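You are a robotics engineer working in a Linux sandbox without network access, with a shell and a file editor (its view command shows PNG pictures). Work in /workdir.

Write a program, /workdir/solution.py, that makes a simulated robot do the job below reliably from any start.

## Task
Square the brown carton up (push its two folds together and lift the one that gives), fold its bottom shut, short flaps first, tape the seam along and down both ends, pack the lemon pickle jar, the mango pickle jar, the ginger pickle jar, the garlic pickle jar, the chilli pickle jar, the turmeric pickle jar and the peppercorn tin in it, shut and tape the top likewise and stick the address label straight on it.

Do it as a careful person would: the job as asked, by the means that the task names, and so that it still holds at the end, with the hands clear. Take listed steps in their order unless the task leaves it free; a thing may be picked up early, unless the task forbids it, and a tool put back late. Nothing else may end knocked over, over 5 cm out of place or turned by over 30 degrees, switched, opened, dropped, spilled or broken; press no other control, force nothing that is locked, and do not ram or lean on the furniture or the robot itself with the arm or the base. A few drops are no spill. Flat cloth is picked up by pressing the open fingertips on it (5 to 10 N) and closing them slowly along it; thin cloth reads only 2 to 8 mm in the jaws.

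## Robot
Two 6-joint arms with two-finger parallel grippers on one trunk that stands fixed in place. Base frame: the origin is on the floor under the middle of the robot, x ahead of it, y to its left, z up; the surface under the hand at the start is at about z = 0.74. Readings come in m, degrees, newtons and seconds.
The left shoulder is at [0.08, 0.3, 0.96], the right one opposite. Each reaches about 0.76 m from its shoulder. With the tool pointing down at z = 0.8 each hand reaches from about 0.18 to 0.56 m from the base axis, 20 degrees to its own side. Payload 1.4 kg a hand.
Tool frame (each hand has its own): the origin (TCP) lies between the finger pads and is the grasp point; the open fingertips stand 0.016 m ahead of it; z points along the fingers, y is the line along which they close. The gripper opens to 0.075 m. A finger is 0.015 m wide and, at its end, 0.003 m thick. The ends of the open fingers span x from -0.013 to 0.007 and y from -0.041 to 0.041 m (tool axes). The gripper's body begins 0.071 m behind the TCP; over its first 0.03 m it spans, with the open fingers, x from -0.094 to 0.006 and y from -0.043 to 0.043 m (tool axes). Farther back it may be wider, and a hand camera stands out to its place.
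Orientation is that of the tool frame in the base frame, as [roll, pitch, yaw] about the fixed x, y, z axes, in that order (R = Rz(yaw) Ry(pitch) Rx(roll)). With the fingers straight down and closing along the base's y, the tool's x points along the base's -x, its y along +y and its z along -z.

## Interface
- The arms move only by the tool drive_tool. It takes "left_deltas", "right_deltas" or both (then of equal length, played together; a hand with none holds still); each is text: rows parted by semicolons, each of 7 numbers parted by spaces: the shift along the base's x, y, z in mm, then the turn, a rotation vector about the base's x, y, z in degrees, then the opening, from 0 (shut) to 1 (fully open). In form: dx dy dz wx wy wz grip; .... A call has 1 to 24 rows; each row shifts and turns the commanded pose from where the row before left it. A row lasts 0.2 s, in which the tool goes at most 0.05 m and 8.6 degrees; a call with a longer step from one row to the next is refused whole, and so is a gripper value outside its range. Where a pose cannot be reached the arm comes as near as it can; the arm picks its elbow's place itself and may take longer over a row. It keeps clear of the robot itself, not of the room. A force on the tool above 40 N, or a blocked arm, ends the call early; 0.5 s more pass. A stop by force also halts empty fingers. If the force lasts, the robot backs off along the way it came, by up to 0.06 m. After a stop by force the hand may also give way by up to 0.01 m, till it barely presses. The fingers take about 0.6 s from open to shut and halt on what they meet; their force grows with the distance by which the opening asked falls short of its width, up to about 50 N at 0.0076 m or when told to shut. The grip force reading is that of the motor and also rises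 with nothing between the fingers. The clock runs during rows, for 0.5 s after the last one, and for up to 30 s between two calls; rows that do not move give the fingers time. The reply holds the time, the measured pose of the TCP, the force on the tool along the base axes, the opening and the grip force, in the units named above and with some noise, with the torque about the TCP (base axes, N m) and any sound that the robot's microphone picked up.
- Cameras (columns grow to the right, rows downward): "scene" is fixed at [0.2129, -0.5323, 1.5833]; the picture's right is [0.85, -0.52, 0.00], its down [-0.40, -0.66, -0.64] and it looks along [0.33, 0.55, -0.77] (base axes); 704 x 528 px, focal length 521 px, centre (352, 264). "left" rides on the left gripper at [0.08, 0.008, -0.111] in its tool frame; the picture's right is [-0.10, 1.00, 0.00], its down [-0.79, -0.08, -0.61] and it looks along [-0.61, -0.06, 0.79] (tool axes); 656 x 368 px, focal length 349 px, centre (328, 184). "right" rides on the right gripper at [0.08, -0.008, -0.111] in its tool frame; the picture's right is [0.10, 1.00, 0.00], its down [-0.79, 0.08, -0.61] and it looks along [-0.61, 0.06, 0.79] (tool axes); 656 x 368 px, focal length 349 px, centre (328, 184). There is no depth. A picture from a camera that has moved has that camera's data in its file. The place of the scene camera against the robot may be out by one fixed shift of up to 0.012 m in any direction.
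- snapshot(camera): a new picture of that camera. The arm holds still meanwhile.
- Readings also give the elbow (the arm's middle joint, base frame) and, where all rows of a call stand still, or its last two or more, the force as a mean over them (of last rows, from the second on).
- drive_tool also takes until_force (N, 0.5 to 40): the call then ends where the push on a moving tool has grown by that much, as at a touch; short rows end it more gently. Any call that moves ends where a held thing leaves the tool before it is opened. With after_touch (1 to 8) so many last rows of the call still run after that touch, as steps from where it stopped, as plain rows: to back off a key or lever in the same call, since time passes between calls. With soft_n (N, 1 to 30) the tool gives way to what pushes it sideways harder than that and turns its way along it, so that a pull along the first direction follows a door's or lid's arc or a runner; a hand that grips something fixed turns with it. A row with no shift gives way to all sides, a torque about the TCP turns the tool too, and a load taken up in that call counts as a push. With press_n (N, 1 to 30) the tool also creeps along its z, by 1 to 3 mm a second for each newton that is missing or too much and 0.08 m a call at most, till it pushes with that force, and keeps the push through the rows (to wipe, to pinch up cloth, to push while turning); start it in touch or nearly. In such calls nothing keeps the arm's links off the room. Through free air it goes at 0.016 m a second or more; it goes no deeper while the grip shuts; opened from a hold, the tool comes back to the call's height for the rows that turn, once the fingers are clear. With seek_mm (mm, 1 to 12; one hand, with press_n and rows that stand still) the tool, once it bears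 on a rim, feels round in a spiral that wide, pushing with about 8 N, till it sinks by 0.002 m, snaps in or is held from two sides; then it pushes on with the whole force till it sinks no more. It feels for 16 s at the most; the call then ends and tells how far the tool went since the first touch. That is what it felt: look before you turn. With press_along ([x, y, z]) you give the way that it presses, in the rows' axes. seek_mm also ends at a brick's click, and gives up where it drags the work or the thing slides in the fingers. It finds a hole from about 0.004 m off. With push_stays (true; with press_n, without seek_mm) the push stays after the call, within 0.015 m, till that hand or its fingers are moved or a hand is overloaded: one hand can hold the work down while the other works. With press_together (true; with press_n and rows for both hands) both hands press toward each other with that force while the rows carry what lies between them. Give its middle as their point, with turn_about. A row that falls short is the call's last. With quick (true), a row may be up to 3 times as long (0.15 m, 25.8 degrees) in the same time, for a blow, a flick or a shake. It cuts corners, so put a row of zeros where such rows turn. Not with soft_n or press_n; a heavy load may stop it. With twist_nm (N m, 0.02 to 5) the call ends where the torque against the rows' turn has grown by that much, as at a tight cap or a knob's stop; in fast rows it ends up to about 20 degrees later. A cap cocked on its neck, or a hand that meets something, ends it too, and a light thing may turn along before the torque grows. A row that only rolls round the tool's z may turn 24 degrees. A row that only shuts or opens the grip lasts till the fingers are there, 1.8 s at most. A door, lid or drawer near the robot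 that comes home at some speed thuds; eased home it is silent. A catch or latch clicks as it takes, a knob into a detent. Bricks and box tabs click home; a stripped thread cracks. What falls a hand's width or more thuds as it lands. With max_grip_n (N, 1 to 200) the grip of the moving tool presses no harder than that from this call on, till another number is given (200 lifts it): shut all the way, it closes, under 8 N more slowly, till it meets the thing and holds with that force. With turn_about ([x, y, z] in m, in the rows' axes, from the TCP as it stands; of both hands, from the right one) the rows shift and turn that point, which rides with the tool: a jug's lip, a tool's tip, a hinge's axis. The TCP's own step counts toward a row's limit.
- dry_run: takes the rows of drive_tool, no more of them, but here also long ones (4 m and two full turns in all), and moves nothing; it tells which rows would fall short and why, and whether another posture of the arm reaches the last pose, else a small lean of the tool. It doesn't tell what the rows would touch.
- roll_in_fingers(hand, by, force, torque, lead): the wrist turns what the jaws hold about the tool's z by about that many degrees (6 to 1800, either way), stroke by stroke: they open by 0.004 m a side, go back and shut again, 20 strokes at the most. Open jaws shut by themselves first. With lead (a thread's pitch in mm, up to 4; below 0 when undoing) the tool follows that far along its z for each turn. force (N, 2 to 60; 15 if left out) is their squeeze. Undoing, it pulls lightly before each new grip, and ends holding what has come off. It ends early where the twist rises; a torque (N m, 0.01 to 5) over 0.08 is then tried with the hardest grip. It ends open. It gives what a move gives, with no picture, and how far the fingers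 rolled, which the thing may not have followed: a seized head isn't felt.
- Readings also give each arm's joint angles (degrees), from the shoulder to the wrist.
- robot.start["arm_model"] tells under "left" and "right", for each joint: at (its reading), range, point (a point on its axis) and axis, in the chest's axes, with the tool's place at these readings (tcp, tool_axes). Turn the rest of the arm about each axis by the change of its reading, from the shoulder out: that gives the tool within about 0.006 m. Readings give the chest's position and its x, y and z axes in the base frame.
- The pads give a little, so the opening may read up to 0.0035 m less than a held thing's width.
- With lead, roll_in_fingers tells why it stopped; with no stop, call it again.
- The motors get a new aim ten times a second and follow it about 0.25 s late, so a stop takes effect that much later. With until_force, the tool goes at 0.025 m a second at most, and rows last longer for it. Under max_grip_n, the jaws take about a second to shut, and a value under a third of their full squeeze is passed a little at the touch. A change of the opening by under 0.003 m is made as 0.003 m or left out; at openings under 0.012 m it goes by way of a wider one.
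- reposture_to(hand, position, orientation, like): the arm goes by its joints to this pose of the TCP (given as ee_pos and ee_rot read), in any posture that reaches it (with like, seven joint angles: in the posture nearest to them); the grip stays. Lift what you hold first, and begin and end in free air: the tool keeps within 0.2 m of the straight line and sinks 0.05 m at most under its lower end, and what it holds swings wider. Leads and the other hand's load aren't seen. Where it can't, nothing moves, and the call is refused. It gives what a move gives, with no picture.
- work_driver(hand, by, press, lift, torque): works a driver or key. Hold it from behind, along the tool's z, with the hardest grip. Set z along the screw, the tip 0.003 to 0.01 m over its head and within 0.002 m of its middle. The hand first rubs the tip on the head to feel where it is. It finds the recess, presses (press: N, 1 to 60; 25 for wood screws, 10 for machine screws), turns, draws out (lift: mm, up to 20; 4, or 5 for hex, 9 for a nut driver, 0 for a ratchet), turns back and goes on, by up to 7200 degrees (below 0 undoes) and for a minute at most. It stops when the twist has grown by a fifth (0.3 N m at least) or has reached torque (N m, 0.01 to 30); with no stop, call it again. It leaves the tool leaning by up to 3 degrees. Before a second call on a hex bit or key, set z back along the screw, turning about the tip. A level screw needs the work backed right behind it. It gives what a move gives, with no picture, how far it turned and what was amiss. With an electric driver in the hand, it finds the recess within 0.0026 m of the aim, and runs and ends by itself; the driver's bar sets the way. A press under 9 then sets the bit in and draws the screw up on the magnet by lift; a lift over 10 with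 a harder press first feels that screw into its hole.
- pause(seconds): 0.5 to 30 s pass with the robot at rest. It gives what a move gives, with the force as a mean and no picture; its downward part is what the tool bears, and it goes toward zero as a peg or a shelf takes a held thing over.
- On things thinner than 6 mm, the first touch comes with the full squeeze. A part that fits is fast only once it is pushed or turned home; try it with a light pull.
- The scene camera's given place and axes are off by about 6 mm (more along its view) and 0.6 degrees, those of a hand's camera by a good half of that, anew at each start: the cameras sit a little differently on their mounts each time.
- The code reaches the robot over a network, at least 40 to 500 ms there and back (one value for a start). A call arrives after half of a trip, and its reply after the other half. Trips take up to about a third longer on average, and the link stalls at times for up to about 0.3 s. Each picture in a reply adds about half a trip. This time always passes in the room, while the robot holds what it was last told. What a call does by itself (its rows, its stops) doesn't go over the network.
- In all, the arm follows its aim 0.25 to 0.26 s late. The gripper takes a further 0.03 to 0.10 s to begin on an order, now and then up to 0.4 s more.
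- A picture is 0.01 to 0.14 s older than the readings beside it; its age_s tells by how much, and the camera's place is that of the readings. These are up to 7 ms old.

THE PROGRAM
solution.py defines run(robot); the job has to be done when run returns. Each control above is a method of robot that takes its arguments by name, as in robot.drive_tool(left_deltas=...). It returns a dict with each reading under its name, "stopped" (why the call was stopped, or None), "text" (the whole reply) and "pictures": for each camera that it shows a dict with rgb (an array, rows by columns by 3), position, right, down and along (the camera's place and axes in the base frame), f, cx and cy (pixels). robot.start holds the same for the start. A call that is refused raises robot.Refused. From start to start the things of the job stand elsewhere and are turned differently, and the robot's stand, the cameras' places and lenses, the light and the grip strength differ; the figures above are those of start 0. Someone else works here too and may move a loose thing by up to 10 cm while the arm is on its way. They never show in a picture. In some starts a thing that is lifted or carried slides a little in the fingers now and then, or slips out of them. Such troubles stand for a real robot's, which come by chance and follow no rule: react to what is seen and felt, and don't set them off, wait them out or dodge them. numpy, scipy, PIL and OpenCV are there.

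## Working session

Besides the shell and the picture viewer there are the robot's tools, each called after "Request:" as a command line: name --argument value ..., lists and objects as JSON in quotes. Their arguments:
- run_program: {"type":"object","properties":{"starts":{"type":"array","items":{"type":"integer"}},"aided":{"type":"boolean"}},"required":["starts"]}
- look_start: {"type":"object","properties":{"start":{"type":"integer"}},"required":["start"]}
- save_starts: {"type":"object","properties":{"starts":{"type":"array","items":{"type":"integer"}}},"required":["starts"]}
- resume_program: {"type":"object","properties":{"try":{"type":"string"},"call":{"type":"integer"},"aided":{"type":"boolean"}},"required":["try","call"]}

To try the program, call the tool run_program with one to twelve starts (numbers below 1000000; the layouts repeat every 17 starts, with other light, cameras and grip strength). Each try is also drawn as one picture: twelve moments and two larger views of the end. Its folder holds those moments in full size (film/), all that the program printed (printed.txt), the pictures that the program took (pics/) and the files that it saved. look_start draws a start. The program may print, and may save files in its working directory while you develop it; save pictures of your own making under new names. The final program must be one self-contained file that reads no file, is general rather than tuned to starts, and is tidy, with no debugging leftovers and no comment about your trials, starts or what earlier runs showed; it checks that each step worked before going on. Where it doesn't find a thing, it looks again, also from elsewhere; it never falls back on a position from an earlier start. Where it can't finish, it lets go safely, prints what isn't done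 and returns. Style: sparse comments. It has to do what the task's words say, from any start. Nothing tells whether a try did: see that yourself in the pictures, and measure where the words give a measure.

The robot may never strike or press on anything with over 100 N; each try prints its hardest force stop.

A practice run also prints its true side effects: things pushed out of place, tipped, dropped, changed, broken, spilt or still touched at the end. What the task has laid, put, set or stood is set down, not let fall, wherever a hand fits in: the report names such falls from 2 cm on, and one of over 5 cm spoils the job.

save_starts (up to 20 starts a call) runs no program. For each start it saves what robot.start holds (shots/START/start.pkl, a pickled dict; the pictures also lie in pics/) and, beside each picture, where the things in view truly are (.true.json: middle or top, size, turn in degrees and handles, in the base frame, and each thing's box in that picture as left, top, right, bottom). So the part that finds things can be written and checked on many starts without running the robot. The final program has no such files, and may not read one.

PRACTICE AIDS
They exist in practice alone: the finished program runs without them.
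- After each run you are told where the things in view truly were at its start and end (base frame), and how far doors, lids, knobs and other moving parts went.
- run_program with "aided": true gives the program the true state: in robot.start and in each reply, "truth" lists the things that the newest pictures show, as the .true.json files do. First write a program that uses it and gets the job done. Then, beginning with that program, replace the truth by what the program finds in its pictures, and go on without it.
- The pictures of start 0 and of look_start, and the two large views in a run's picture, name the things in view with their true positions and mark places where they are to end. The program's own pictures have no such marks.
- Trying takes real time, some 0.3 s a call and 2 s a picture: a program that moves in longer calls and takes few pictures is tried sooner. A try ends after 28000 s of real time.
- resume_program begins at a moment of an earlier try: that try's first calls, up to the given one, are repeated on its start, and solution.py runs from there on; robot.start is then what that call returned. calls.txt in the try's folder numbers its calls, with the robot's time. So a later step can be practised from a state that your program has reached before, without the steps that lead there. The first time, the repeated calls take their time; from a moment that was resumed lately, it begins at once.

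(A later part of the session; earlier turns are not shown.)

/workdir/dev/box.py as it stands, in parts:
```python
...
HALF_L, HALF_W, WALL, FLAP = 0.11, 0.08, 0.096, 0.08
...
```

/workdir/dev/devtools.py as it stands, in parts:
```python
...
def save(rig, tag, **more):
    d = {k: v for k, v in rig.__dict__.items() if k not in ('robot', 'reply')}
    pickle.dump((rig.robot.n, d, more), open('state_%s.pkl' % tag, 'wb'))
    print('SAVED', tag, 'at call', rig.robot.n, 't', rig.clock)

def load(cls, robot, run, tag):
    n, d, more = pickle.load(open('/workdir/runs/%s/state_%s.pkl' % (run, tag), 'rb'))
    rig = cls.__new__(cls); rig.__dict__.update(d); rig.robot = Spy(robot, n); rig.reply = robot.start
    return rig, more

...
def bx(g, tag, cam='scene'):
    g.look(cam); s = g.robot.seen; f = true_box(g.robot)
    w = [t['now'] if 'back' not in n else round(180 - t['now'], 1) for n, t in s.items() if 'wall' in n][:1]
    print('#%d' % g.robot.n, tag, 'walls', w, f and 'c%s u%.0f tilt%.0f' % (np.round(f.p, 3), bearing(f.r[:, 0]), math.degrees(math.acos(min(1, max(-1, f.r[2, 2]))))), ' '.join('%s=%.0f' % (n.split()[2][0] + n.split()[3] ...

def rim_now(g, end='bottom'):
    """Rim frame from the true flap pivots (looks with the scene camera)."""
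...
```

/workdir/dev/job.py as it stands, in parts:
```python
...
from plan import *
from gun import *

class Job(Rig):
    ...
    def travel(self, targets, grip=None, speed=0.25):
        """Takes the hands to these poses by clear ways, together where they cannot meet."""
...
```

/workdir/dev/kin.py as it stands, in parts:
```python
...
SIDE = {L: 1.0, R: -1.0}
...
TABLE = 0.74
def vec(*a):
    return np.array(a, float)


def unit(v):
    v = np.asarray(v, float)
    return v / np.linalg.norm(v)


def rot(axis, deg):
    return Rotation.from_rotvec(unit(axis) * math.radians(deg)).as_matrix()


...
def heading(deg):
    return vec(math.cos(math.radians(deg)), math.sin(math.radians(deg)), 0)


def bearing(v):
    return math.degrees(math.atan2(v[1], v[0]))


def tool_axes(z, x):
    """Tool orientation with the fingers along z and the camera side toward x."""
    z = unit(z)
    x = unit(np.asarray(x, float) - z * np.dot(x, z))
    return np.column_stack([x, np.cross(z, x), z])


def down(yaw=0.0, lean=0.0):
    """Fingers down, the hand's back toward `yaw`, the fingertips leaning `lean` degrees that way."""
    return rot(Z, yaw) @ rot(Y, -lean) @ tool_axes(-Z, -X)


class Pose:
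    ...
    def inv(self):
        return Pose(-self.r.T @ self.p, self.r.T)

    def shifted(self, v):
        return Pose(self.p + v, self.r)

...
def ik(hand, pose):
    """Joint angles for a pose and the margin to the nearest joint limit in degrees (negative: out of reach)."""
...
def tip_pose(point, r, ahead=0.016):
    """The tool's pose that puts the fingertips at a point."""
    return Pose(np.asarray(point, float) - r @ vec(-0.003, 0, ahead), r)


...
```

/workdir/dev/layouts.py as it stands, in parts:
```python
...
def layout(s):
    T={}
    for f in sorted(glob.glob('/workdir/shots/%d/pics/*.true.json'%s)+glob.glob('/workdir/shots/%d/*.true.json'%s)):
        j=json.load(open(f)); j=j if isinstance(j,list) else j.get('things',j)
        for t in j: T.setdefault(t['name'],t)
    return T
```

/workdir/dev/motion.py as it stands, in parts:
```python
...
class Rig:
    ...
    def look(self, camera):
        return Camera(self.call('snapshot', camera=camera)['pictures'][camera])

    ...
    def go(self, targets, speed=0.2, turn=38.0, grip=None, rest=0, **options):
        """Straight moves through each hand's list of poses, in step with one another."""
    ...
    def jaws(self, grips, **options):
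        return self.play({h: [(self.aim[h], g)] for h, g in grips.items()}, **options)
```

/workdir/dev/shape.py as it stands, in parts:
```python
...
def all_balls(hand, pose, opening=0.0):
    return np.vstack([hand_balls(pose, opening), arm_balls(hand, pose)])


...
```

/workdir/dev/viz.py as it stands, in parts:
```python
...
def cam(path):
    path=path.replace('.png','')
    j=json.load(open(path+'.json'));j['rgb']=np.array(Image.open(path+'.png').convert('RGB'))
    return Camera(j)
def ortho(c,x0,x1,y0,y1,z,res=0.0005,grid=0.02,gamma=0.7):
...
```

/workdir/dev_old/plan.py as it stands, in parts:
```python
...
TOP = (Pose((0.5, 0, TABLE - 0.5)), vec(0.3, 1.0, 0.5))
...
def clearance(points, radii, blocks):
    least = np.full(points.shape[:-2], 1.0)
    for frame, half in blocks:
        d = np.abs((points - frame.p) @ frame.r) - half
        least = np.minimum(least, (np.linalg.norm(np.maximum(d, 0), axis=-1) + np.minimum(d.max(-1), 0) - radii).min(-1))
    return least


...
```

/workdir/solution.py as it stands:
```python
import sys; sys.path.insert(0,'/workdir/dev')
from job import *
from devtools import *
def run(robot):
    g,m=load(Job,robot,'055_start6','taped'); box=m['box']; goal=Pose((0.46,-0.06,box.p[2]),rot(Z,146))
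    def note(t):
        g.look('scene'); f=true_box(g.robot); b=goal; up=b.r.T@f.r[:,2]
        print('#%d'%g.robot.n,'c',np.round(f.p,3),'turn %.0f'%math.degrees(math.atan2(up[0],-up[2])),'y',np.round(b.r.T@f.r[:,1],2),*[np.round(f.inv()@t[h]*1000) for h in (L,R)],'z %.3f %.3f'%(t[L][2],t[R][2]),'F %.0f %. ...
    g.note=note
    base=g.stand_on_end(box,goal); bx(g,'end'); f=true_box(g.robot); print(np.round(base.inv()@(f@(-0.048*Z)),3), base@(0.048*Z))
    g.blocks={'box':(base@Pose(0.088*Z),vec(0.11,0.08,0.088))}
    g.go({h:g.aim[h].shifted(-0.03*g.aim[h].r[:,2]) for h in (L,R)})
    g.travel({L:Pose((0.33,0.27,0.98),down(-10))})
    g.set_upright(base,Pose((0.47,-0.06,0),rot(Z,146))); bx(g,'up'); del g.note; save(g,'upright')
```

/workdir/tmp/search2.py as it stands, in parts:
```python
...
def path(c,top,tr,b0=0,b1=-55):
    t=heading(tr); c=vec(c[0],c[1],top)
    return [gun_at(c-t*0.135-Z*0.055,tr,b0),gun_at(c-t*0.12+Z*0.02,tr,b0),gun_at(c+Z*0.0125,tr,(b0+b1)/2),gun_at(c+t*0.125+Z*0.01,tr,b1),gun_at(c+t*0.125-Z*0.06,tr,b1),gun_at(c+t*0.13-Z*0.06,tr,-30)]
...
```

Request:
resume_program --try "055_start6" --call 269 --aided true

```text
start 6: the program ran to its end; ended at 454 s after 30 calls; force stops 0; side effects: pc mango on the floor; pc mango was dropped, not set down; picture: runs/066_start6/film.png
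truly, at the start (base frame, m): brown carton middle [0.435, 0.03, 0.742], turned -90.0 degrees; lemon pickle jar middle [0.26, 0.24, 0.775], turned -124.0 degrees; brown carton inside top [0.393, 0.03, 0.823], turned -90.0 degrees; mango pickle jar middle [0.376, 0.186, 0.775], turned -51.0 degrees; ginger pickle jar middle [0.609, 0.344, 0.775], turned -44.0 degrees; garlic pickle jar middle [0.402, 0.403, 0.775], turned 85.0 degrees; chilli pickle jar middle [0.565, 0.22, 0.775], turned 149.0 degrees; turmeric pickle jar middle [0.604, 0.131, 0.775], turned -24.0 degrees; peppercorn tin middle [0.643, 0.263, 0.766], turned 78.0 degrees; address label middle [0.65, -0.31, 0.815], turned -90.0 degrees; brown carton back bottom flap middle [0.346, -0.13, 0.751], turned to 0.0 degrees (shut 90.0, open 0.0); brown carton front bottom flap middle [0.346, 0.03, 0.742], turned to 0.0 degrees (shut 90.0, open 0.0); brown carton left bottom flap middle [0.35, 0.06, 0.748], turned to 0.0 degrees (shut 90.0, open 0.0); brown carton right bottom flap middle [0.35, -0.16, 0.745], turned to -0.0 degrees (shut 90.0, open 0.0); brown carton back wall middle [0.435, -0.13, 0.751], turned to 178.0 degrees (shut 90.0, open 0.0); brown carton left wall middle [0.435, 0.06, 0.748], turned to 2.0 degrees (shut 90.0, open 0.0)
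truly, at the end (base frame, m): brown carton middle [0.424, -0.139, 0.79], turned 138.0 degrees; lemon pickle jar middle [0.26, 0.24, 0.775], turned -124.0 degrees; brown carton inside top [0.479, -0.078, 0.748], turned 138.0 degrees; mango pickle jar middle [0.23, 0.473, 0.025], turned -90.0 degrees; garlic pickle jar middle [0.402, 0.403, 0.775], turned 85.0 degrees; turmeric pickle jar middle [0.604, 0.131, 0.775], turned -24.0 degrees; peppercorn tin middle [0.643, 0.263, 0.766], turned 78.0 degrees; address label middle [0.65, -0.31, 0.815], turned -90.0 degrees; brown carton front top flap middle [0.424, -0.138, 0.879], turned to 1.2 degrees (shut 90.0, open 0.0); brown carton left top flap middle [0.561, -0.153, 0.875], turned to 0.9 degrees (shut 90.0, open 0.0); brown carton right top flap middle [0.397, -0.004, 0.875], turned to 1.2 degrees (shut 90.0, open 0.0); brown carton back top flap middle [0.534, -0.018, 0.879], turned to 0.5 degrees (shut 90.0, open 0.0); brown carton left wall middle [0.562, -0.154, 0.79], turned to 90.0 degrees (shut 90.0, open 0.0); brown carton front bottom flap middle [0.451, -0.109, 0.742], turned to 90.6 degrees (shut 90.0, open 0.0); brown carton right wall middle [0.396, -0.003, 0.79], turned to 90.0 degrees (shut 90.0, open 0.0); brown carton left bottom flap middle [0.532, -0.126, 0.75], turned to 95.8 degrees (shut 90.0, open 0.0)
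truly, parts that move: brown carton back bottom flap turns from 90 (shut) to 0 (open) degrees: 0 at the start, 0 to 90.9 on the way, 90.6 at the end; brown carton front bottom flap turns from 90 (shut) to 0 (open) degrees: 0 at the start, 0 to 90.7 on the way, 90.6 at the end; brown carton left bottom flap turns from 90 (shut) to 0 (open) degrees: 0 at the start, 0 to 99.5 on the way, 95.8 at the end; brown carton right bottom flap turns from 90 (shut) to 0 (open) degrees: -0 at the start, -0 to 99.3 on the way, 99.2 at the end; brown carton back wall turns from 90 (shut) to 0 (open) degrees: 178 at the start, 90 to 178 on the way, 90 at the end; brown carton left wall turns from 90 (shut) to 0 (open) degrees: 2 at the start, 2 to 90 on the way, 90 at the end; brown carton left top flap turns from 90 (shut) to 0 (open) degrees: 1 at the start, 0.9 to 1 on the way, 0.9 at the end; brown carton front top flap turns from 90 (shut) to 0 (open) degrees: 0.7 at the start, 0.5 to 2.8 on the way, 1.2 at the end
#274 c [ 0.43  -0.069  0.881] turn 5 y [-0.15 -0.99 -0.02] [ 72.  81. -10.] [ 73. -78. -16.] z 0.896 0.906 F -10 8
#276 c [ 0.455 -0.087  0.908] turn 22 y [-0.17 -0.98 -0.11] [77. 82. -9.] [ 74. -79. -10.] z 0.935 0.953 F -7 10
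#278 c [ 0.444 -0.071  0.906] turn 87 y [-0.18 -0.97 -0.18] [83. 82. -2.] [ 75. -79.  -1.] z 0.973 0.994 F -12 12
#280 c [ 0.479 -0.083  0.889] turn 72 y [-0.16 -0.99 -0.  ] [81. 84. -3.] [ 75. -78.  -2.] z 0.967 0.961 F -11 9
#282 c [ 0.472 -0.072  0.855] turn 90 y [-0.14 -0.99  0.  ] [81. 83. -0.] [ 74. -78.  -1.] z 0.936 0.928 F -7 10
#284 end walls [90.0] c[ 0.467 -0.074  0.855] u-128 tilt90 bb=91 bt=0 fb=91 ft=1 lb=98 lt=1 
[-0.005  0.013 -0.006] [ 0.4666 -0.0624  0.85  ]
grip 0.0025
#299 up walls [90.0] c[ 0.479 -0.08   0.79 ] u-42 tilt1 bt=0 fb=91 ft=1 lb=96 lt=1 rt=1 
SAVED upright at call 299 t 453.0
```

```bash
cd /workdir; cat dev/layouts.py; cat dev/viz.py; ls shots | tr '\n' ' '; ls shots/6 shots/6/pics; python - <<'E'
import json,glob
t=json.load(open(glob.glob('/workdir/shots/6/pics/*scene*.true.json')[0]))
print(type(t)); 
for x in (t if isinstance(t,list) else t.get('things',t)):
    if 'flap' not in x['name'] and 'wall' not in x['name']: print(str(x)[:330])
E
```

```text
import json,glob,math,numpy as np
def layout(s):
    T={}
    for f in sorted(glob.glob('/workdir/shots/%d/pics/*.true.json'%s)+glob.glob('/workdir/shots/%d/*.true.json'%s)):
        j=json.load(open(f)); j=j if isinstance(j,list) else j.get('things',j)
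        for t in j: T.setdefault(t['name'],t)
    return T
import json,sys,pickle
sys.path.insert(0,'/workdir/tmp')
from motion import *
from PIL import Image,ImageDraw
from mont import mont
np.set_printoptions(precision=4,suppress=True,linewidth=170)
def cam(path):
    path=path.replace('.png','')
    j=json.load(open(path+'.json'));j['rgb']=np.array(Image.open(path+'.png').convert('RGB'))
    return Camera(j)
def ortho(c,x0,x1,y0,y1,z,res=0.0005,grid=0.02,gamma=0.7):
    xs=np.arange(x1,x0,-res);ys=np.arange(y1,y0,-res)
    P=np.stack([xs[:,None]+0*ys,ys+0*xs[:,None],np.full((len(xs),len(ys)),z)],-1)
    uv=c.project(P).astype(np.float32)
    im=cv2.remap(c.rgb,uv[...,0],uv[...,1],cv2.INTER_CUBIC)
    im=Image.fromarray((255*(im/255.)**gamma).astype(np.uint8));d=ImageDraw.Draw(im,'RGBA')
    if grid:
        for x in np.arange(np.ceil(x0/grid)*grid,x1,grid): d.line([(0,(x1-x)/res),(im.width,(x1-x)/res)],fill=(0,255,255,70));d.text((0,(x1-x)/res),'%.2f'%x,fill=(0,0,255,255))
        for y in np.arange(np.ceil(y0/grid)*grid,y1,grid): d.line([((y1-y)/res,0),((y1-y)/res,im.height)],fill=(0,255,255,70));d.text(((y1-y)/res,0),'%.2f'%y,fill=(0,0,255,255))
    return im
def log(run):
    out=[];f=open('/workdir/runs/%s/log.pkl'%run,'rb')
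    while True:
        try: out.append(pickle.load(f))
        except EOFError: return out
0 1 10 11 12 13 14 15 16 2 3 4 5 6 7 8 9 shots/6:
pics
start.pkl

shots/6/pics:
000_left.json
000_left.png
000_left.true.json
000_right.json
000_right.png
000_right.true.json
000_scene.json
000_scene.png
000_scene.true.json
<class 'dict'>
{'name': 'brown carton', 'centre': [0.435, 0.03, 0.742], 'size': [0.22, 0.096, 0.004], 'yaw': -90.0, 'tilt': 0, 'foot_top_z': [0.74, 0.743]}
{'name': 'lemon pickle jar', 'centre': [0.26, 0.24, 0.775], 'size': [0.05, 0.05, 0.07], 'yaw': -124.0, 'tilt': 0, 'foot_top_z': [0.74, 0.81], 'box': [122, 205, 162, 256]}
{'name': 'brown carton inside', 'top': [0.393, 0.03, 0.823], 'size': [0.208, 0.148], 'yaw': -90.0}
{'name': 'mango pickle jar', 'centre': [0.376, 0.186, 0.775], 'size': [0.05, 0.05, 0.07], 'yaw': -51.0, 'tilt': 0, 'foot_top_z': [0.74, 0.81], 'box': [213, 203, 241, 254]}
{'name': 'ginger pickle jar', 'centre': [0.609, 0.344, 0.775], 'size': [0.05, 0.05, 0.07], 'yaw': -44.0, 'tilt': 0, 'foot_top_z': [0.74, 0.81], 'box': [301, 119, 328, 162]}
{'name': 'garlic pickle jar', 'centre': [0.402, 0.403, 0.775], 'size': [0.05, 0.05, 0.07], 'yaw': 85.0, 'tilt': 0, 'foot_top_z': [0.74, 0.81]}
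{'name': 'chilli pickle jar', 'centre': [0.565, 0.22, 0.775], 'size': [0.05, 0.05, 0.07], 'yaw': 149.0, 'tilt': 0, 'foot_top_z': [0.74, 0.81], 'box': [306, 160, 336, 208]}
{'name': 'turmeric pickle jar', 'centre': [0.604, 0.131, 0.775], 'size': [0.05, 0.05, 0.07], 'yaw': -24.0, 'tilt': 0, 'foot_top_z': [0.74, 0.81], 'box': [349, 182, 380, 232]}
{'name': 'peppercorn tin', 'centre': [0.643, 0.263, 0.766], 'size': [0.043, 0.043, 0.052], 'yaw': 78.0, 'tilt': 0, 'foot_top_z': [0.74, 0.792], 'box': [338, 145, 362, 182]}
{'name': 'address label', 'centre': [0.65, -0.31, 0.815], 'size': [0.076, 0.114, 0.0], 'yaw': -90.0, 'tilt': 0, 'foot_top_z': [0.814, 0.816], 'box': [511, 340, 627, 423]}
```

```bash
cd /workdir; cat > tmp/t.py <<'E'
import sys; sys.path.insert(0,'/workdir/dev')
from viz import *
from layouts import layout
ims=[]
for s in range(17):
    c=cam('shots/%d/pics/000_scene'%s)
    im=ortho(c,0.12,0.86,-0.6,0.6,0.76,res=0.003,grid=0,gamma=0.8); d=ImageDraw.Draw(im)
    P=lambda x,y:((0.6-y)/0.003,(0.86-x)/0.003)
    T=layout(s); n=0
    for k,t in T.items():
        if 'jar' in k or 'peppercorn' in k:
            u,v=P(*t['centre'][:2]); d.ellipse([u-8,v-8,u+8,v+8],outline=(0,255,255)); d.text((u-3,v-5),k[:2],fill=(255,0,255)); n+=1
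    u,v=P(0.06,0.3); r=0.47/0.003; d.ellipse([u-r,v-r,u+r,v+r],outline=(0,255,0))
    b=Pose((0.455,-0.06,0),rot(Z,146)); d.polygon([P(*(b@vec(x,y,0))[:2]) for x,y in ((.11,.08),(.11,-.08),(-.11,-.08),(-.11,.08))],outline=(255,255,0))
    d.text((3,3),'%d n%d'%(s,n),fill=(255,255,0)); ims.append(im)
W,H=ims[0].size; M=Image.new('RGB',(W*4,H*5))
for i,im in enumerate(ims): M.paste(im,(i%4*W,i//4*H))
M.save('tmp/m.png')
E
python tmp/t.py
```

```text
(no output)
```

View /workdir/tmp/m.png

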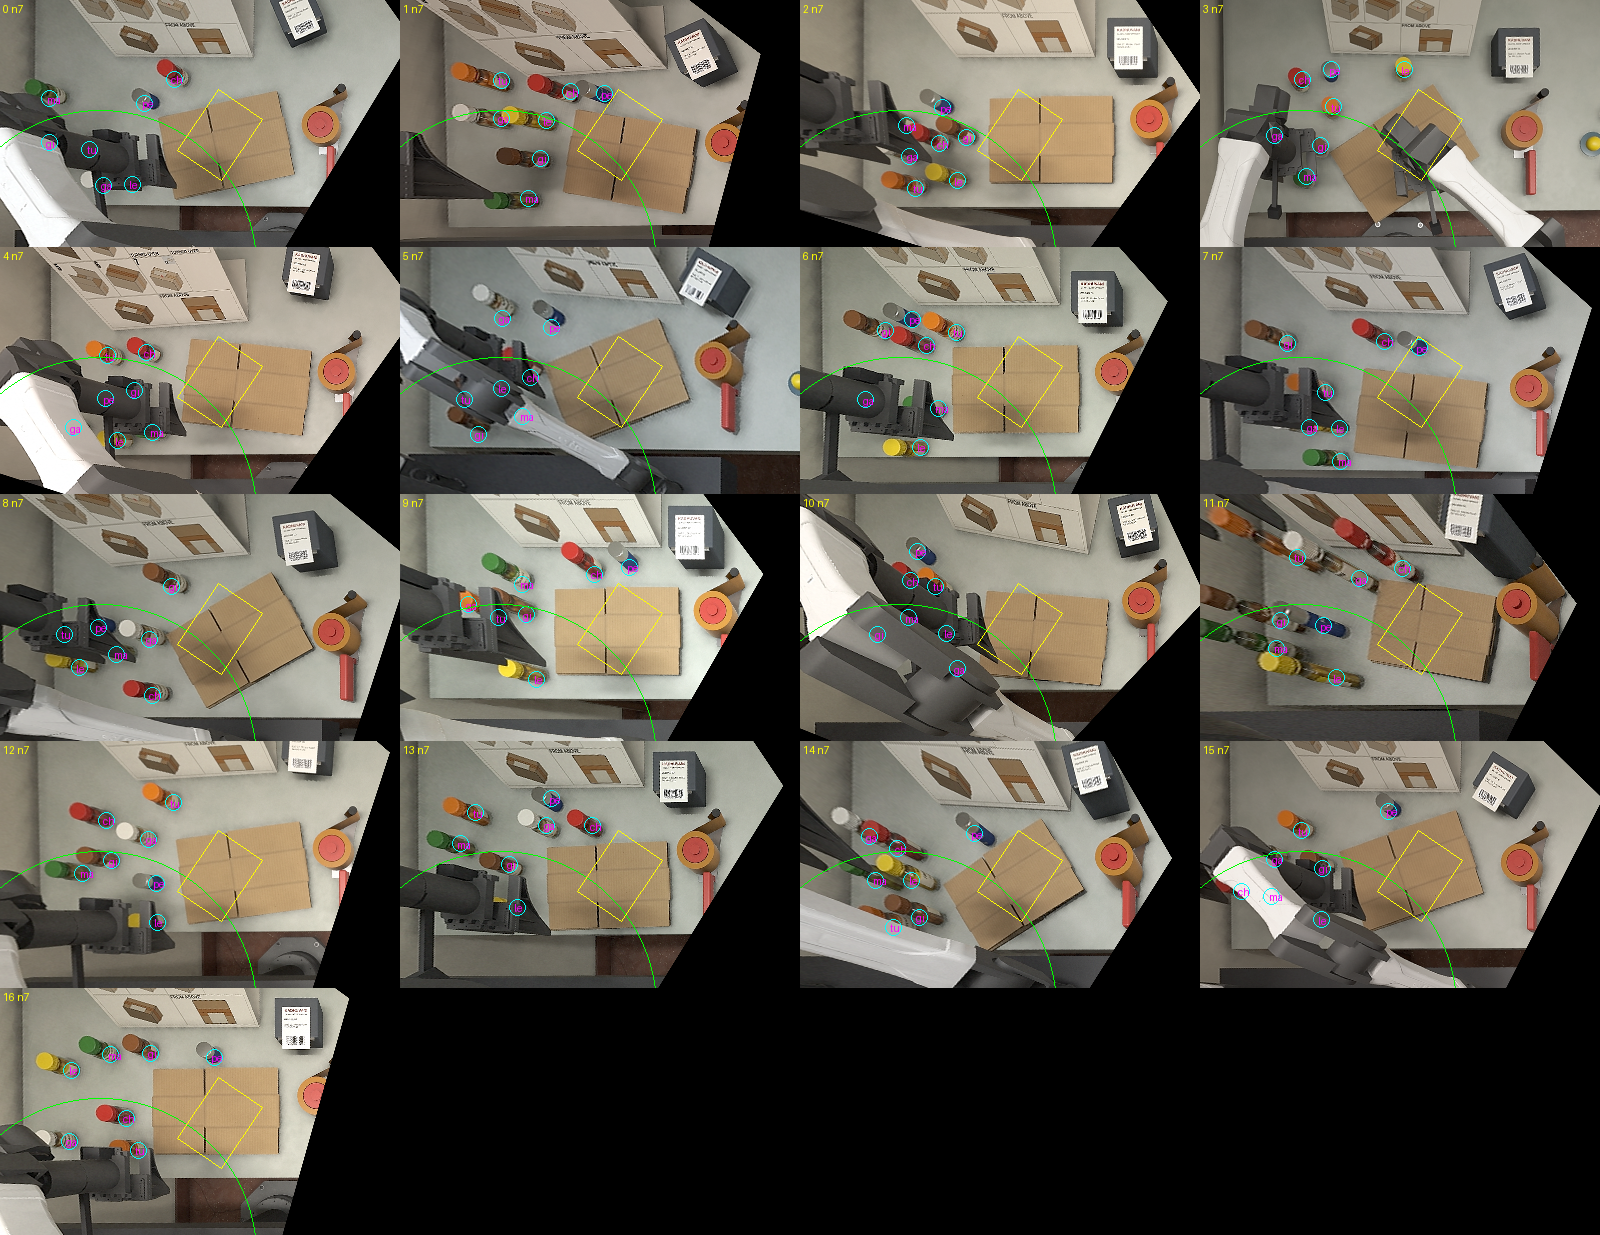

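```bash
cd /workdir; for r in 015 016 019 029; do echo "#### $r"; grep -v '^import\|^from' runs/${r}_*/solution.py | cut -c1-260; done
```

```text
#### 015
def run(robot):
    g=Rig(Spy(robot))
    g.place(L,g.pose[L]); g.place(R,g.pose[R])
    for (a,b) in (((0.376,0.186),(0.30,0.50)),):
        p=Pose((*a,0.795),down(0)); q=Pose((*b,0.797),down(20))
        g.swing({L:p.shifted((0,0,0.1))},grip={L:1}); g.go({L:p},speed=0.12,rest=1); show(g,'jar',[L]); g.jaws({L:0},max_grip_n=20); show(g,'held',[L])
        g.go({L:[p.shifted((0,0,0.12)),q.shifted((0,0,0.12))]},rest=2); show(g,'carry',[L]); g.go({L:q},speed=0.1,rest=1); g.jaws({L:1},max_grip_n=200); g.go({L:q.shifted((0,0,0.12))})
    rr=rot(X,25)@down(); tipr=vec(-0.003,-0.0375,0.016)
    atr=lambda p: Pose(vec(*p)-rr@tipr,rr)
    x=0.43
    rl=rot(X,-35)@down()
    g.swing({L:tip_pose((x,0.155,0.86),rl),R:atr((x,-0.26,0.86))},grip={L:0,R:1})
    g.go({L:tip_pose((x,0.155,0.735),rl),R:atr((x,-0.26,0.735))},speed=0.1,rest=2); show(g,'touch')
    p={L:g.pose[L],R:g.pose[R]}
    p[L].p[1]=tip_pose((x,0.142,0.74),rl).p[1]; p[R].p[1]=atr((x,-0.236,0.74)).p[1]
    tipl=p[L]@vec(-0.003,0,0.016)
    def at(th,F,lean):
        t=math.radians(th)
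        d=unit(vec(0,0.22+0.16*math.cos(t),-0.16*math.sin(t)))
        pl=p[L].turned(rot(X,35-lean),tipl)
        pr=p[R].shifted((0,0.16*(1-math.cos(t)),0.16*math.sin(t)))
        return loaded(L,pl,(0,-F*d[1],-3)),loaded(R,pr,F*d)
    def arc(a,b,F,la,lb):
        n=max(2,int(abs(b-a)/4))
        w=[at(a+(b-a)*(i+1)/n,F,la+(lb-la)*(i+1)/n) for i in range(n)]
        g.go({L:[x[0] for x in w],R:[x[1] for x in w]},rest=3,speed=0.08); show(g,'th%d F%d'%(b,F)); g.look(L); print(cart(g.robot)[:120])
    arc(0,0,3,35,35); arc(0,0,12,35,35)
    save(g,'touch',p=p)
    arc(0,10,12,35,35); g.look(R); arc(10,10,18,35,35); g.look(R)
    arc(10,30,12,35,35); g.look('scene')
    save(g,'30',p=p)
#### 016
def run(robot):
    g,m=load(Rig,robot,'015_start6','30'); p=m['p']
    tipl=p[L]@vec(-0.003,0,0.016)
    def at(th,F,lean):
        t=math.radians(th)
        d=unit(vec(0,0.22+0.16*math.cos(t),-0.16*math.sin(t)))
        pl=p[L].turned(rot(X,35-lean),tipl)
        pr=p[R].shifted((0,0.16*(1-math.cos(t)),0.16*math.sin(t)))
        return loaded(L,pl,(0,-F*d[1],-3)),loaded(R,pr,F*d)
    def arc(a,b,F,la,lb):
        n=max(2,int(abs(b-a)/4))
        w=[at(a+(b-a)*(i+1)/n,F,la+(lb-la)*(i+1)/n) for i in range(n)]
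        g.go({L:[x[0] for x in w],R:[x[1] for x in w]},rest=3,speed=0.08); show(g,'th%d F%d'%(b,F)); g.look(L); print(cart(g.robot)[:120])
    arc(30,45,8,35,35); g.look(R)
    arc(45,60,5,35,40); g.look(R)
    arc(60,80,4,40,45); g.look(R); g.look('scene')
    save(g,'80',p=p)
    arc(80,105,4,45,50); g.look(R); g.look('scene')
    save(g,'105',p=p)
    arc(105,80,0,50,50); arc(80,55,0,50,50); g.look('scene')
    g.call('pause',seconds=5); g.look(L); print('released',cart(g.robot)[:170])
#### 019
def run(robot):
    g,m=load(Rig,robot,'016_start6','80'); p=m['p']
    tipr=p[R]@vec(-0.003,-0.0375,0.016)
    def at(th,lean,press):
        t=math.radians(th); r=0.16
        return p[R].turned(rot(Y,-25*(25-lean)/20)@rot(X,lean-25),tipr).shifted((0,r*(1-math.cos(t)),r*math.sin(t)-press))
    def arc(a,b,la,lb,press):
        n=max(2,int(abs(b-a)/4))
        g.go({R:[at(a+(b-a)*(i+1)/n,la+(lb-la)*(i+1)/n,press) for i in range(n)]},rest=2,speed=0.12); show(g,'th%d'%b,[R]); ang(g,'th%d'%b)
    arc(80,100,25,5,0.006); g.look(R)
    g.go({L:[g.aim[L].shifted((0,0.03,0.12)),g.aim[L].shifted((-0.05,0.12,0.22))]})
    ang(g,'left off')
    save(g,'100',p=p)
    arc(100,125,5,5,0.006); arc(125,145,5,5,0.004); g.look(R)
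    save(g,'145',p=p)
    arc(145,100,5,5,-0.005)
    g.go({R:g.aim[R].shifted((0,-0.1,0.04))}); ang(g,'free')
    g.call('pause',seconds=10); ang(g,'rest')
#### 029
def run(robot):
    g=Job(Spy(robot,61))
    g.place(L,g.pose[L]); g.place(R,tip_pose(vec(0.3,-0.45,0.9),down(0,10)))
    bx(g,'start'); f=true_box(g.robot)
    tube=Pose(f.p,rot(Z,bearing(f.r[:,2])))
    g.blocks={'box':(tube,vec(0.13,0.115,0.085))}
    spot=Pose((0.42,-0.0,0.916),rot(Z,115))
    a,b,c=tipped(tube,spot,bend=22)
    print([round(ik(L,p)[1]) for p in [a]+b+c])
    back=a.shifted(vec(-0.05,-0.05,0.005))
    g.travel({L:back},grip={L:0.9}); bx(g,'back')
    g.go({L:a},speed=0.1,rest=1); bx(g,'at')
    g.go({L:b[0]},grip={L:0},speed=0.03,rest=2); bx(g,'shut')
    g.go({L:b[1:]},speed=0.12,turn=25,rest=1); bx(g,'up')
    g.go({L:c},speed=0.08,turn=25,rest=1); bx(g,'down'); save(g,'down')
    g.jaws({L:0.4}); g.go({L:c[-1].shifted(-0.06*c[-1].r[:,2])}); bx(g,'free'); save(g,'up')
    box=rim_now(g); print(box)
    g.blocks={'box':(box,vec(0.115,0.085,0.085))}
    A=(-30,-10,10,25,40,70,100,125,140); P={}
    for h in (L,R):
        out=X*SIDE[h]
        steps=[(flap_frame(box,out,a)@vec(0,0.06,0.008),panels(box,(max(a,0),max(a,0),0,0))+[beyond(box.p,box.r@-out)]) for a in A]
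        P[h]=choose(h,steps)
        P[h]=[loaded(h,p,-flap_frame(box,out,a).r[:,2]*np.clip(a*0.06,0,2.5)) for p,a in zip(P[h],A)]
    g.travel({h:P[h][0].shifted(box.r@X*SIDE[h]*0.02) for h in P},grip={L:0,R:0}); bx(g,'far')
    save(g,'far')
    for k,a in enumerate(A):
        g.go({h:P[h][k] for h in P},speed=0.08,rest=1); bx(g,'fold %d'%a); print('   F',np.round(g.force[L],1),np.round(g.force[R],1),[np.round((g.pose[h].p-g.aim[h].p)*1000) for h in P])
    save(g,'in')
    g.go({h:P[h][3].shifted(Z*0.01) for h in (L,R)},speed=0.1); bx(g,'free'); bx(g,'free'); save(g,'short')
```

```bash
cd /workdir; cat > dev/jars.py <<'E'
from plan import *

SLOTS = [(-0.072, 0.041), (-0.072, -0.041), (-0.008, 0.041), (-0.008, -0.041), (0.072, 0.041), (0.072, -0.041), (0.032, 0.0)]
FLOOR = TABLE + 0.009


def jar_block(top):
    return Pose(top * vec(1, 1, 0.5) + Z * TABLE / 2), vec(0.023, 0.023, (top[2] - TABLE) / 2)


def jar_gap(balls, tops):
    """The least distance of balls from standing jars, each given by the middle of its lid."""
    if not len(tops):
        return 1.0
    d = balls[:, None, :3] - np.asarray(tops)
    return (np.hypot(np.maximum(np.hypot(d[..., 0], d[..., 1]) - 0.025, 0), np.maximum(d[..., 2], 0)) - balls[:, 3:]).min()


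def jar_grips(hand, top, others, blocks, leans):
    """Ways to hold a standing jar, the best first, as (score, pose)."""
    out = bearing(top - vec(0.06, 0.3 * SIDE[hand], 0))
    ways = []
    for lean in leans:
        for yaw in np.arange(-105, 106, 15) if lean == 0 else np.arange(-45, 46, 15):
            for tilt in (0, 8) if lean == 0 else (0,):
                r = rot(heading(out - 90), tilt) @ down(out + yaw, lean)
                pose = Pose(top - Z * (0.004 + 0.00022 * lean), r)
                poses = (pose, pose.shifted(0.035 * Z - 0.01 * r[:, 2]))
                reach = min(ik(hand, p)[1] for p in poses)
                if reach > 3:
                    balls = np.vstack([all_balls(hand, p, 0.072) for p in poses])
                    room = min(jar_gap(balls, others), clearance(balls[:, :3], balls[:, 3], blocks + [TOP]))
                    ways.append((min(reach / 12, room / 0.014, 1) - 0.02 * tilt - 0.002 * lean - 0.0003 * abs(yaw), pose))
    return sorted(ways, key=lambda way: -way[0])


def slot_axes(box, slot):
    x, y = slot
    if y:
        return tool_axes(-Z, box.r[:, 1] * np.sign(y))
    return down(bearing(-box.r[:, 0]), -7)
E
cat >> dev/job.py <<'E'

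    def settle(self, hand, pose, tries=2, within=0.002, speed=0.1):
        """Goes to the pose and makes up for what the soft joints leave; returns the offset that this took."""
        bias = np.zeros(3)
        for k in range(tries + 1):
            self.go({hand: pose.shifted(bias)}, speed=speed)
            miss = pose.p - self.pose[hand].p
            if k == tries or np.linalg.norm(miss) < within:
                return bias
            bias = bias + 0.85 * miss

    def shift(self, box, goal):
        """The left hand takes the open carton by its near short flap and slides it to the goal."""
        hold = tip_pose(vec(HALF_L - 0.002, 0, FLAP - 0.04), tool_axes(-Z, Y))
        self.travel({L: (box @ hold).shifted(0.06 * Z)}, grip={L: 0.6})
        self.go({L: (box @ hold).shifted(0.006 * Z)}, speed=0.1)
        self.jaws({L: 0}, max_grip_n=200)
        self.settle(L, (goal @ hold).shifted(self.pose[L].p * Z - (box @ hold).p * Z), speed=0.08)
        self.go({L: self.pose[L].shifted(0.005 * Z)}, grip={L: 0.5}, rest=1)
        self.go({L: self.aim[L].shifted(0.06 * Z)})

    def take(self, hand, pose):
        above = pose.shifted(0.035 * Z - 0.01 * pose.r[:, 2])
        self.travel({hand: above}, grip={hand: 1})
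        bias = self.settle(hand, above, 1)
        self.go({hand: pose.shifted(bias)}, speed=0.08)
        self.jaws({hand: 0}, max_grip_n=30)
        return self.pose[hand]
E
sed -i 's/^from gun import \*/from gun import *\nfrom jars import */' dev/job.py
cat > solution.py <<'E'
import sys; sys.path.insert(0,'/workdir/dev')
from job import *
from devtools import *
def run(robot):
    g,m=load(Job,robot,'066_start6','upright'); g.held={}
    g.blocks={}; box=rim_now(g); g.blocks={'box':(box.shifted(-0.008*Z),vec(0.11,0.08,0.088))}
    g.travel({R:Pose((0.3,-0.4,0.98),down(0))})
    goal=Pose((0.375,0.05,box.p[2]),rot(Z,143)); g.shift(box,goal); box=rim_now(g); print(box.p,bearing(box.r[:,0]))
    jars={'lemon':vec(0.26,0.24,.81),'garlic':vec(0.402,0.403,.81),'chilli':vec(0.566,0.22,.81),'ginger':vec(0.609,0.344,.81),'turmeric':vec(0.604,0.131,.81),'peppercorn':vec(0.643,0.263,.792)}
    def truth(name):
        for c in (L,'scene'):
            g.look(c)
            for n,t in g.robot.seen.items():
                if n.startswith(name): return vec(*t['centre']),t['tilt']
        return vec(0,0,0),-1
    for name,slot in zip(list(jars),SLOTS[:5]+SLOTS[6:]):
        top=jars.pop(name); bb=(box.shifted(-0.008*Z),vec(0.11,0.08,0.088))
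        g.blocks={'box':bb,**{k:jar_block(v) for k,v in jars.items()},'it':jar_block(top)}
        ways=jar_grips(L,top,list(jars.values()),[bb],(0,))
        if not ways or ways[0][0]<0.3:
            s,pose=jar_grips(L,top,list(jars.values()),[bb],(20,35,50))[0]; at=g.take(L,pose); print(name,'lean',s,pose.r[2,2],g.width[L])
            new=vec(0.5,0.29,top[2]); d=new-top
            g.go({L:[g.aim[L].shifted(0.015*Z),g.aim[L].shifted(0.015*Z+d),g.aim[L].shifted(d)]},speed=0.1); g.jaws({L:1}); g.go({L:g.aim[L].shifted(0.04*Z-0.01*pose.r[:,2])})
            c,_=truth(name); print('  moved',c-new); top=c*vec(1,1,0)+top*Z; g.blocks['it']=jar_block(top)
            ways=jar_grips(L,top,list(jars.values()),[bb],(0,))
        s,pose=ways[0]; at=g.take(L,pose); del g.blocks['it']; c,_=truth(name)
        print(name,'score %.2f'%s,'w%.4f'%g.width[L],'jar-tcp',np.round(at.r.T@(c-at.p)*1000))
        drop=at.p[2]-TABLE; g.held={L:np.array([[0,0,0.015,0.027],[0,0,drop-0.02,0.03]])}
        g.go({L:g.aim[L].shifted(0.09*Z-0.03*unit((top-vec(0.06,0.3,0))*vec(1,1,0)))})
        r=slot_axes(box,slot); P=lambda x,y,z:Pose(box@vec(x,y,0)*vec(1,1,0)+Z*(z+drop),r)
        g.travel({L:P(max(slot[0],0.01),0.5*slot[1],0.94)}); g.go({L:P(max(slot[0],-0.03),0.6*slot[1],0.86)})
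        bias=g.settle(L,P(*slot,0.832)); c,tl=truth(name); print('  hover',np.round((box.inv()@c)[:2]*1000-vec(*slot)*1000),tl,'tcp',np.round(box.r.T@(g.pose[L].p-P(*slot,0.832).p)*1000))
        g.go({L:P(*slot,FLOOR).shifted(bias)},speed=0.06,rest=1); z=g.pose[L].p[2]-drop; c0,_=truth(name)
        g.jaws({L:(g.width[L]+0.012)/0.075}); g.held={}; g.go({L:[P(*slot,0.79).shifted(bias),P(max(slot[0],0.0),0.6*slot[1],0.88)]},speed=0.12)
        c,tl=truth(name); box=rim_now(g); print('  placed',np.round((box.inv()@c)[:2]*1000-vec(*slot)*1000),tl,'z cmd %.3f true %.3f->%.3f'%(z,c0[2],c[2]),'box',box.p[:2],'%.1f'%bearing(box.r[:,0]))
    g.look(L); g.shift(box,Pose((0.47,-0.06,box.p[2]),rot(Z,146))); bx(g,'shifted'); save(g,'packed')
E
```

```text
(no output)
```

Request:
resume_program --try "066_start6" --call 299 --aided true

```text
start 6: the program crashed; ended at 571 s after 77 calls; force stops 0; side effects: pc mango on the floor; pc mango was dropped, not set down; picture: runs/067_start6/film.png
truly, at the start (base frame, m): brown carton middle [0.435, 0.03, 0.742], turned -90.0 degrees; lemon pickle jar middle [0.26, 0.24, 0.775], turned -124.0 degrees; brown carton inside top [0.393, 0.03, 0.823], turned -90.0 degrees; mango pickle jar middle [0.376, 0.186, 0.775], turned -51.0 degrees; ginger pickle jar middle [0.609, 0.344, 0.775], turned -44.0 degrees; garlic pickle jar middle [0.402, 0.403, 0.775], turned 85.0 degrees; chilli pickle jar middle [0.565, 0.22, 0.775], turned 149.0 degrees; turmeric pickle jar middle [0.604, 0.131, 0.775], turned -24.0 degrees; peppercorn tin middle [0.643, 0.263, 0.766], turned 78.0 degrees; address label middle [0.65, -0.31, 0.815], turned -90.0 degrees; brown carton back bottom flap middle [0.346, -0.13, 0.751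], turned to 0.0 degrees (shut 90.0, open 0.0); brown carton front bottom flap middle [0.346, 0.03, 0.742], turned to 0.0 degrees (shut 90.0, open 0.0); brown carton left bottom flap middle [0.35, 0.06, 0.748], turned to 0.0 degrees (shut 90.0, open 0.0); brown carton right bottom flap middle [0.35, -0.16, 0.745], turned to -0.0 degrees (shut 90.0, open 0.0); brown carton back wall middle [0.435, -0.13, 0.751], turned to 178.0 degrees (shut 90.0, open 0.0); brown carton left wall middle [0.435, 0.06, 0.748], turned to 2.0 degrees (shut 90.0, open 0.0)
truly, at the end (base frame, m): brown carton middle [0.355, -0.045, 0.79], turned 132.0 degrees; mango pickle jar middle [0.23, 0.473, 0.025], turned -90.0 degrees; ginger pickle jar middle [0.637, 0.417, 0.775], turned -42.0 degrees; garlic pickle jar middle [0.486, -0.012, 0.782], turned -66.0 degrees; chilli pickle jar middle [0.554, 0.219, 0.775], turned 148.0 degrees; turmeric pickle jar middle [0.604, 0.131, 0.775], turned -24.0 degrees; peppercorn tin middle [0.643, 0.263, 0.766], turned 78.0 degrees; address label middle [0.65, -0.31, 0.815], turned -90.0 degrees; brown carton back top flap middle [0.477, 0.064, 0.879], turned to 0.6 degrees (shut 90.0, open 0.0); brown carton back wall middle [0.477, 0.064, 0.79], turned to 90.0 degrees (shut 90.0, open 0.0); brown carton right top flap middle [0.342, 0.092, 0.875], turned to 1.3 degrees (shut 90.0, open 0.0); red tape gun middle [0.443, -0.374, 0.769], turned 50.0 degrees; lemon half middle [0.435, -0.585, 0.757], turned -90.0 degrees; lemon coaster middle [0.435, -0.585, 0.743], turned -90.0 degrees; slatted press cage middle [0.345, -0.65, 0.768], turned -90.0 degrees; brown carton front bottom flap middle [0.386, -0.018, 0.742], turned to 90.4 degrees (shut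 90.0, open 0.0)
truly, parts that move: brown carton back bottom flap turns from 90 (shut) to 0 (open) degrees: 0 at the start, 0 to 90.9 on the way, 90.3 at the end; brown carton front bottom flap turns from 90 (shut) to 0 (open) degrees: 0 at the start, 0 to 90.7 on the way, 90.4 at the end; brown carton left bottom flap turns from 90 (shut) to 0 (open) degrees: 0 at the start, 0 to 99.5 on the way, 90.1 at the end; brown carton right bottom flap turns from 90 (shut) to 0 (open) degrees: -0 at the start, -0 to 99.3 on the way, 95.3 at the end; brown carton back wall turns from 90 (shut) to 0 (open) degrees: 178 at the start, 90 to 178 on the way, 90 at the end; brown carton left wall turns from 90 (shut) to 0 (open) degrees: 2 at the start, 2 to 90 on the way, 90 at the end; brown carton left top flap turns from 90 (shut) to 0 (open) degrees: 1 at the start, -3.7 to 1 on the way, -1.4 at the end; brown carton front top flap turns from 90 (shut) to 0 (open) degrees: 0.7 at the start, 0.5 to 2.8 on the way, 1 at the end
[0.373  0.0375 0.838 ] 138.65222278030635
lemon score 1.00 w0.0465 jar-tcp [-8.  0. 24.]
  hover [-2. -5.] 1 tcp [ 1. -1. -0.]
  placed [26. -4.] 2 z cmd 0.755 true 0.000->0.785 box [0.3995 0.016 ] 136.2
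garlic score 1.00 w0.0462 jar-tcp [-1.  1. 31.]
  hover [-10.   5.] 7 tcp [-0. -0. -2.]
  placed [9. 4.] 0 z cmd 0.754 true 0.789->0.782 box [0.416  0.0095] 132.2
chilli score 0.81 w0.0465 jar-tcp [ 1.  3. 29.]
  [355 drive_tool] stopped in row 3 (left hand): the held thing left the tool; the commanded pose is now the measured one 
  hover [  71. -284.] 0 tcp [-1.  1.  0.]
  placed [  71. -284.] 0 z cmd 0.761 true 0.775->0.775 box [0.416  0.0095] 132.2
ginger lean 0.9299999999999999 -0.8191520442889919 0.0
  moved [ 0.137  0.127 -0.035]
Traceback (most recent call last):
  File "solution.py", line 26, in run
    s,pose=ways[0]; at=g.take(L,pose); del g.blocks['it']; c,_=truth(name)
           ~~~~^^^
IndexError: list index out of range
```

```bash
cd /workdir; ls; wc -l dev/*.py solution.py; ls runs | tail -30
```

```text
dev
dev_old
pics
runs
shots
solution.py
start0
tmp
   31 dev/box.py
  107 dev/devtools.py
   33 dev/gun.py
   41 dev/jars.py
  144 dev/job.py
  212 dev/kin.py
    7 dev/layouts.py
  141 dev/motion.py
   70 dev/plan.py
  112 dev/shape.py
   25 dev/viz.py
   36 solution.py
  959 total
038_start6
039_start6
040_start6
041_start6
042_start6
043_start6
044_start6
045_start6
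046_start6
047_start6
048_start6
049_start6
050_start6
051_start6
052_start6
053_start6
054_start6
055_start6
056_start6
057_start6
058_start6
059_start6
060_start6
061_start6
062_start6
063_start6
064_start6
065_start6
066_start6
067_start6
```

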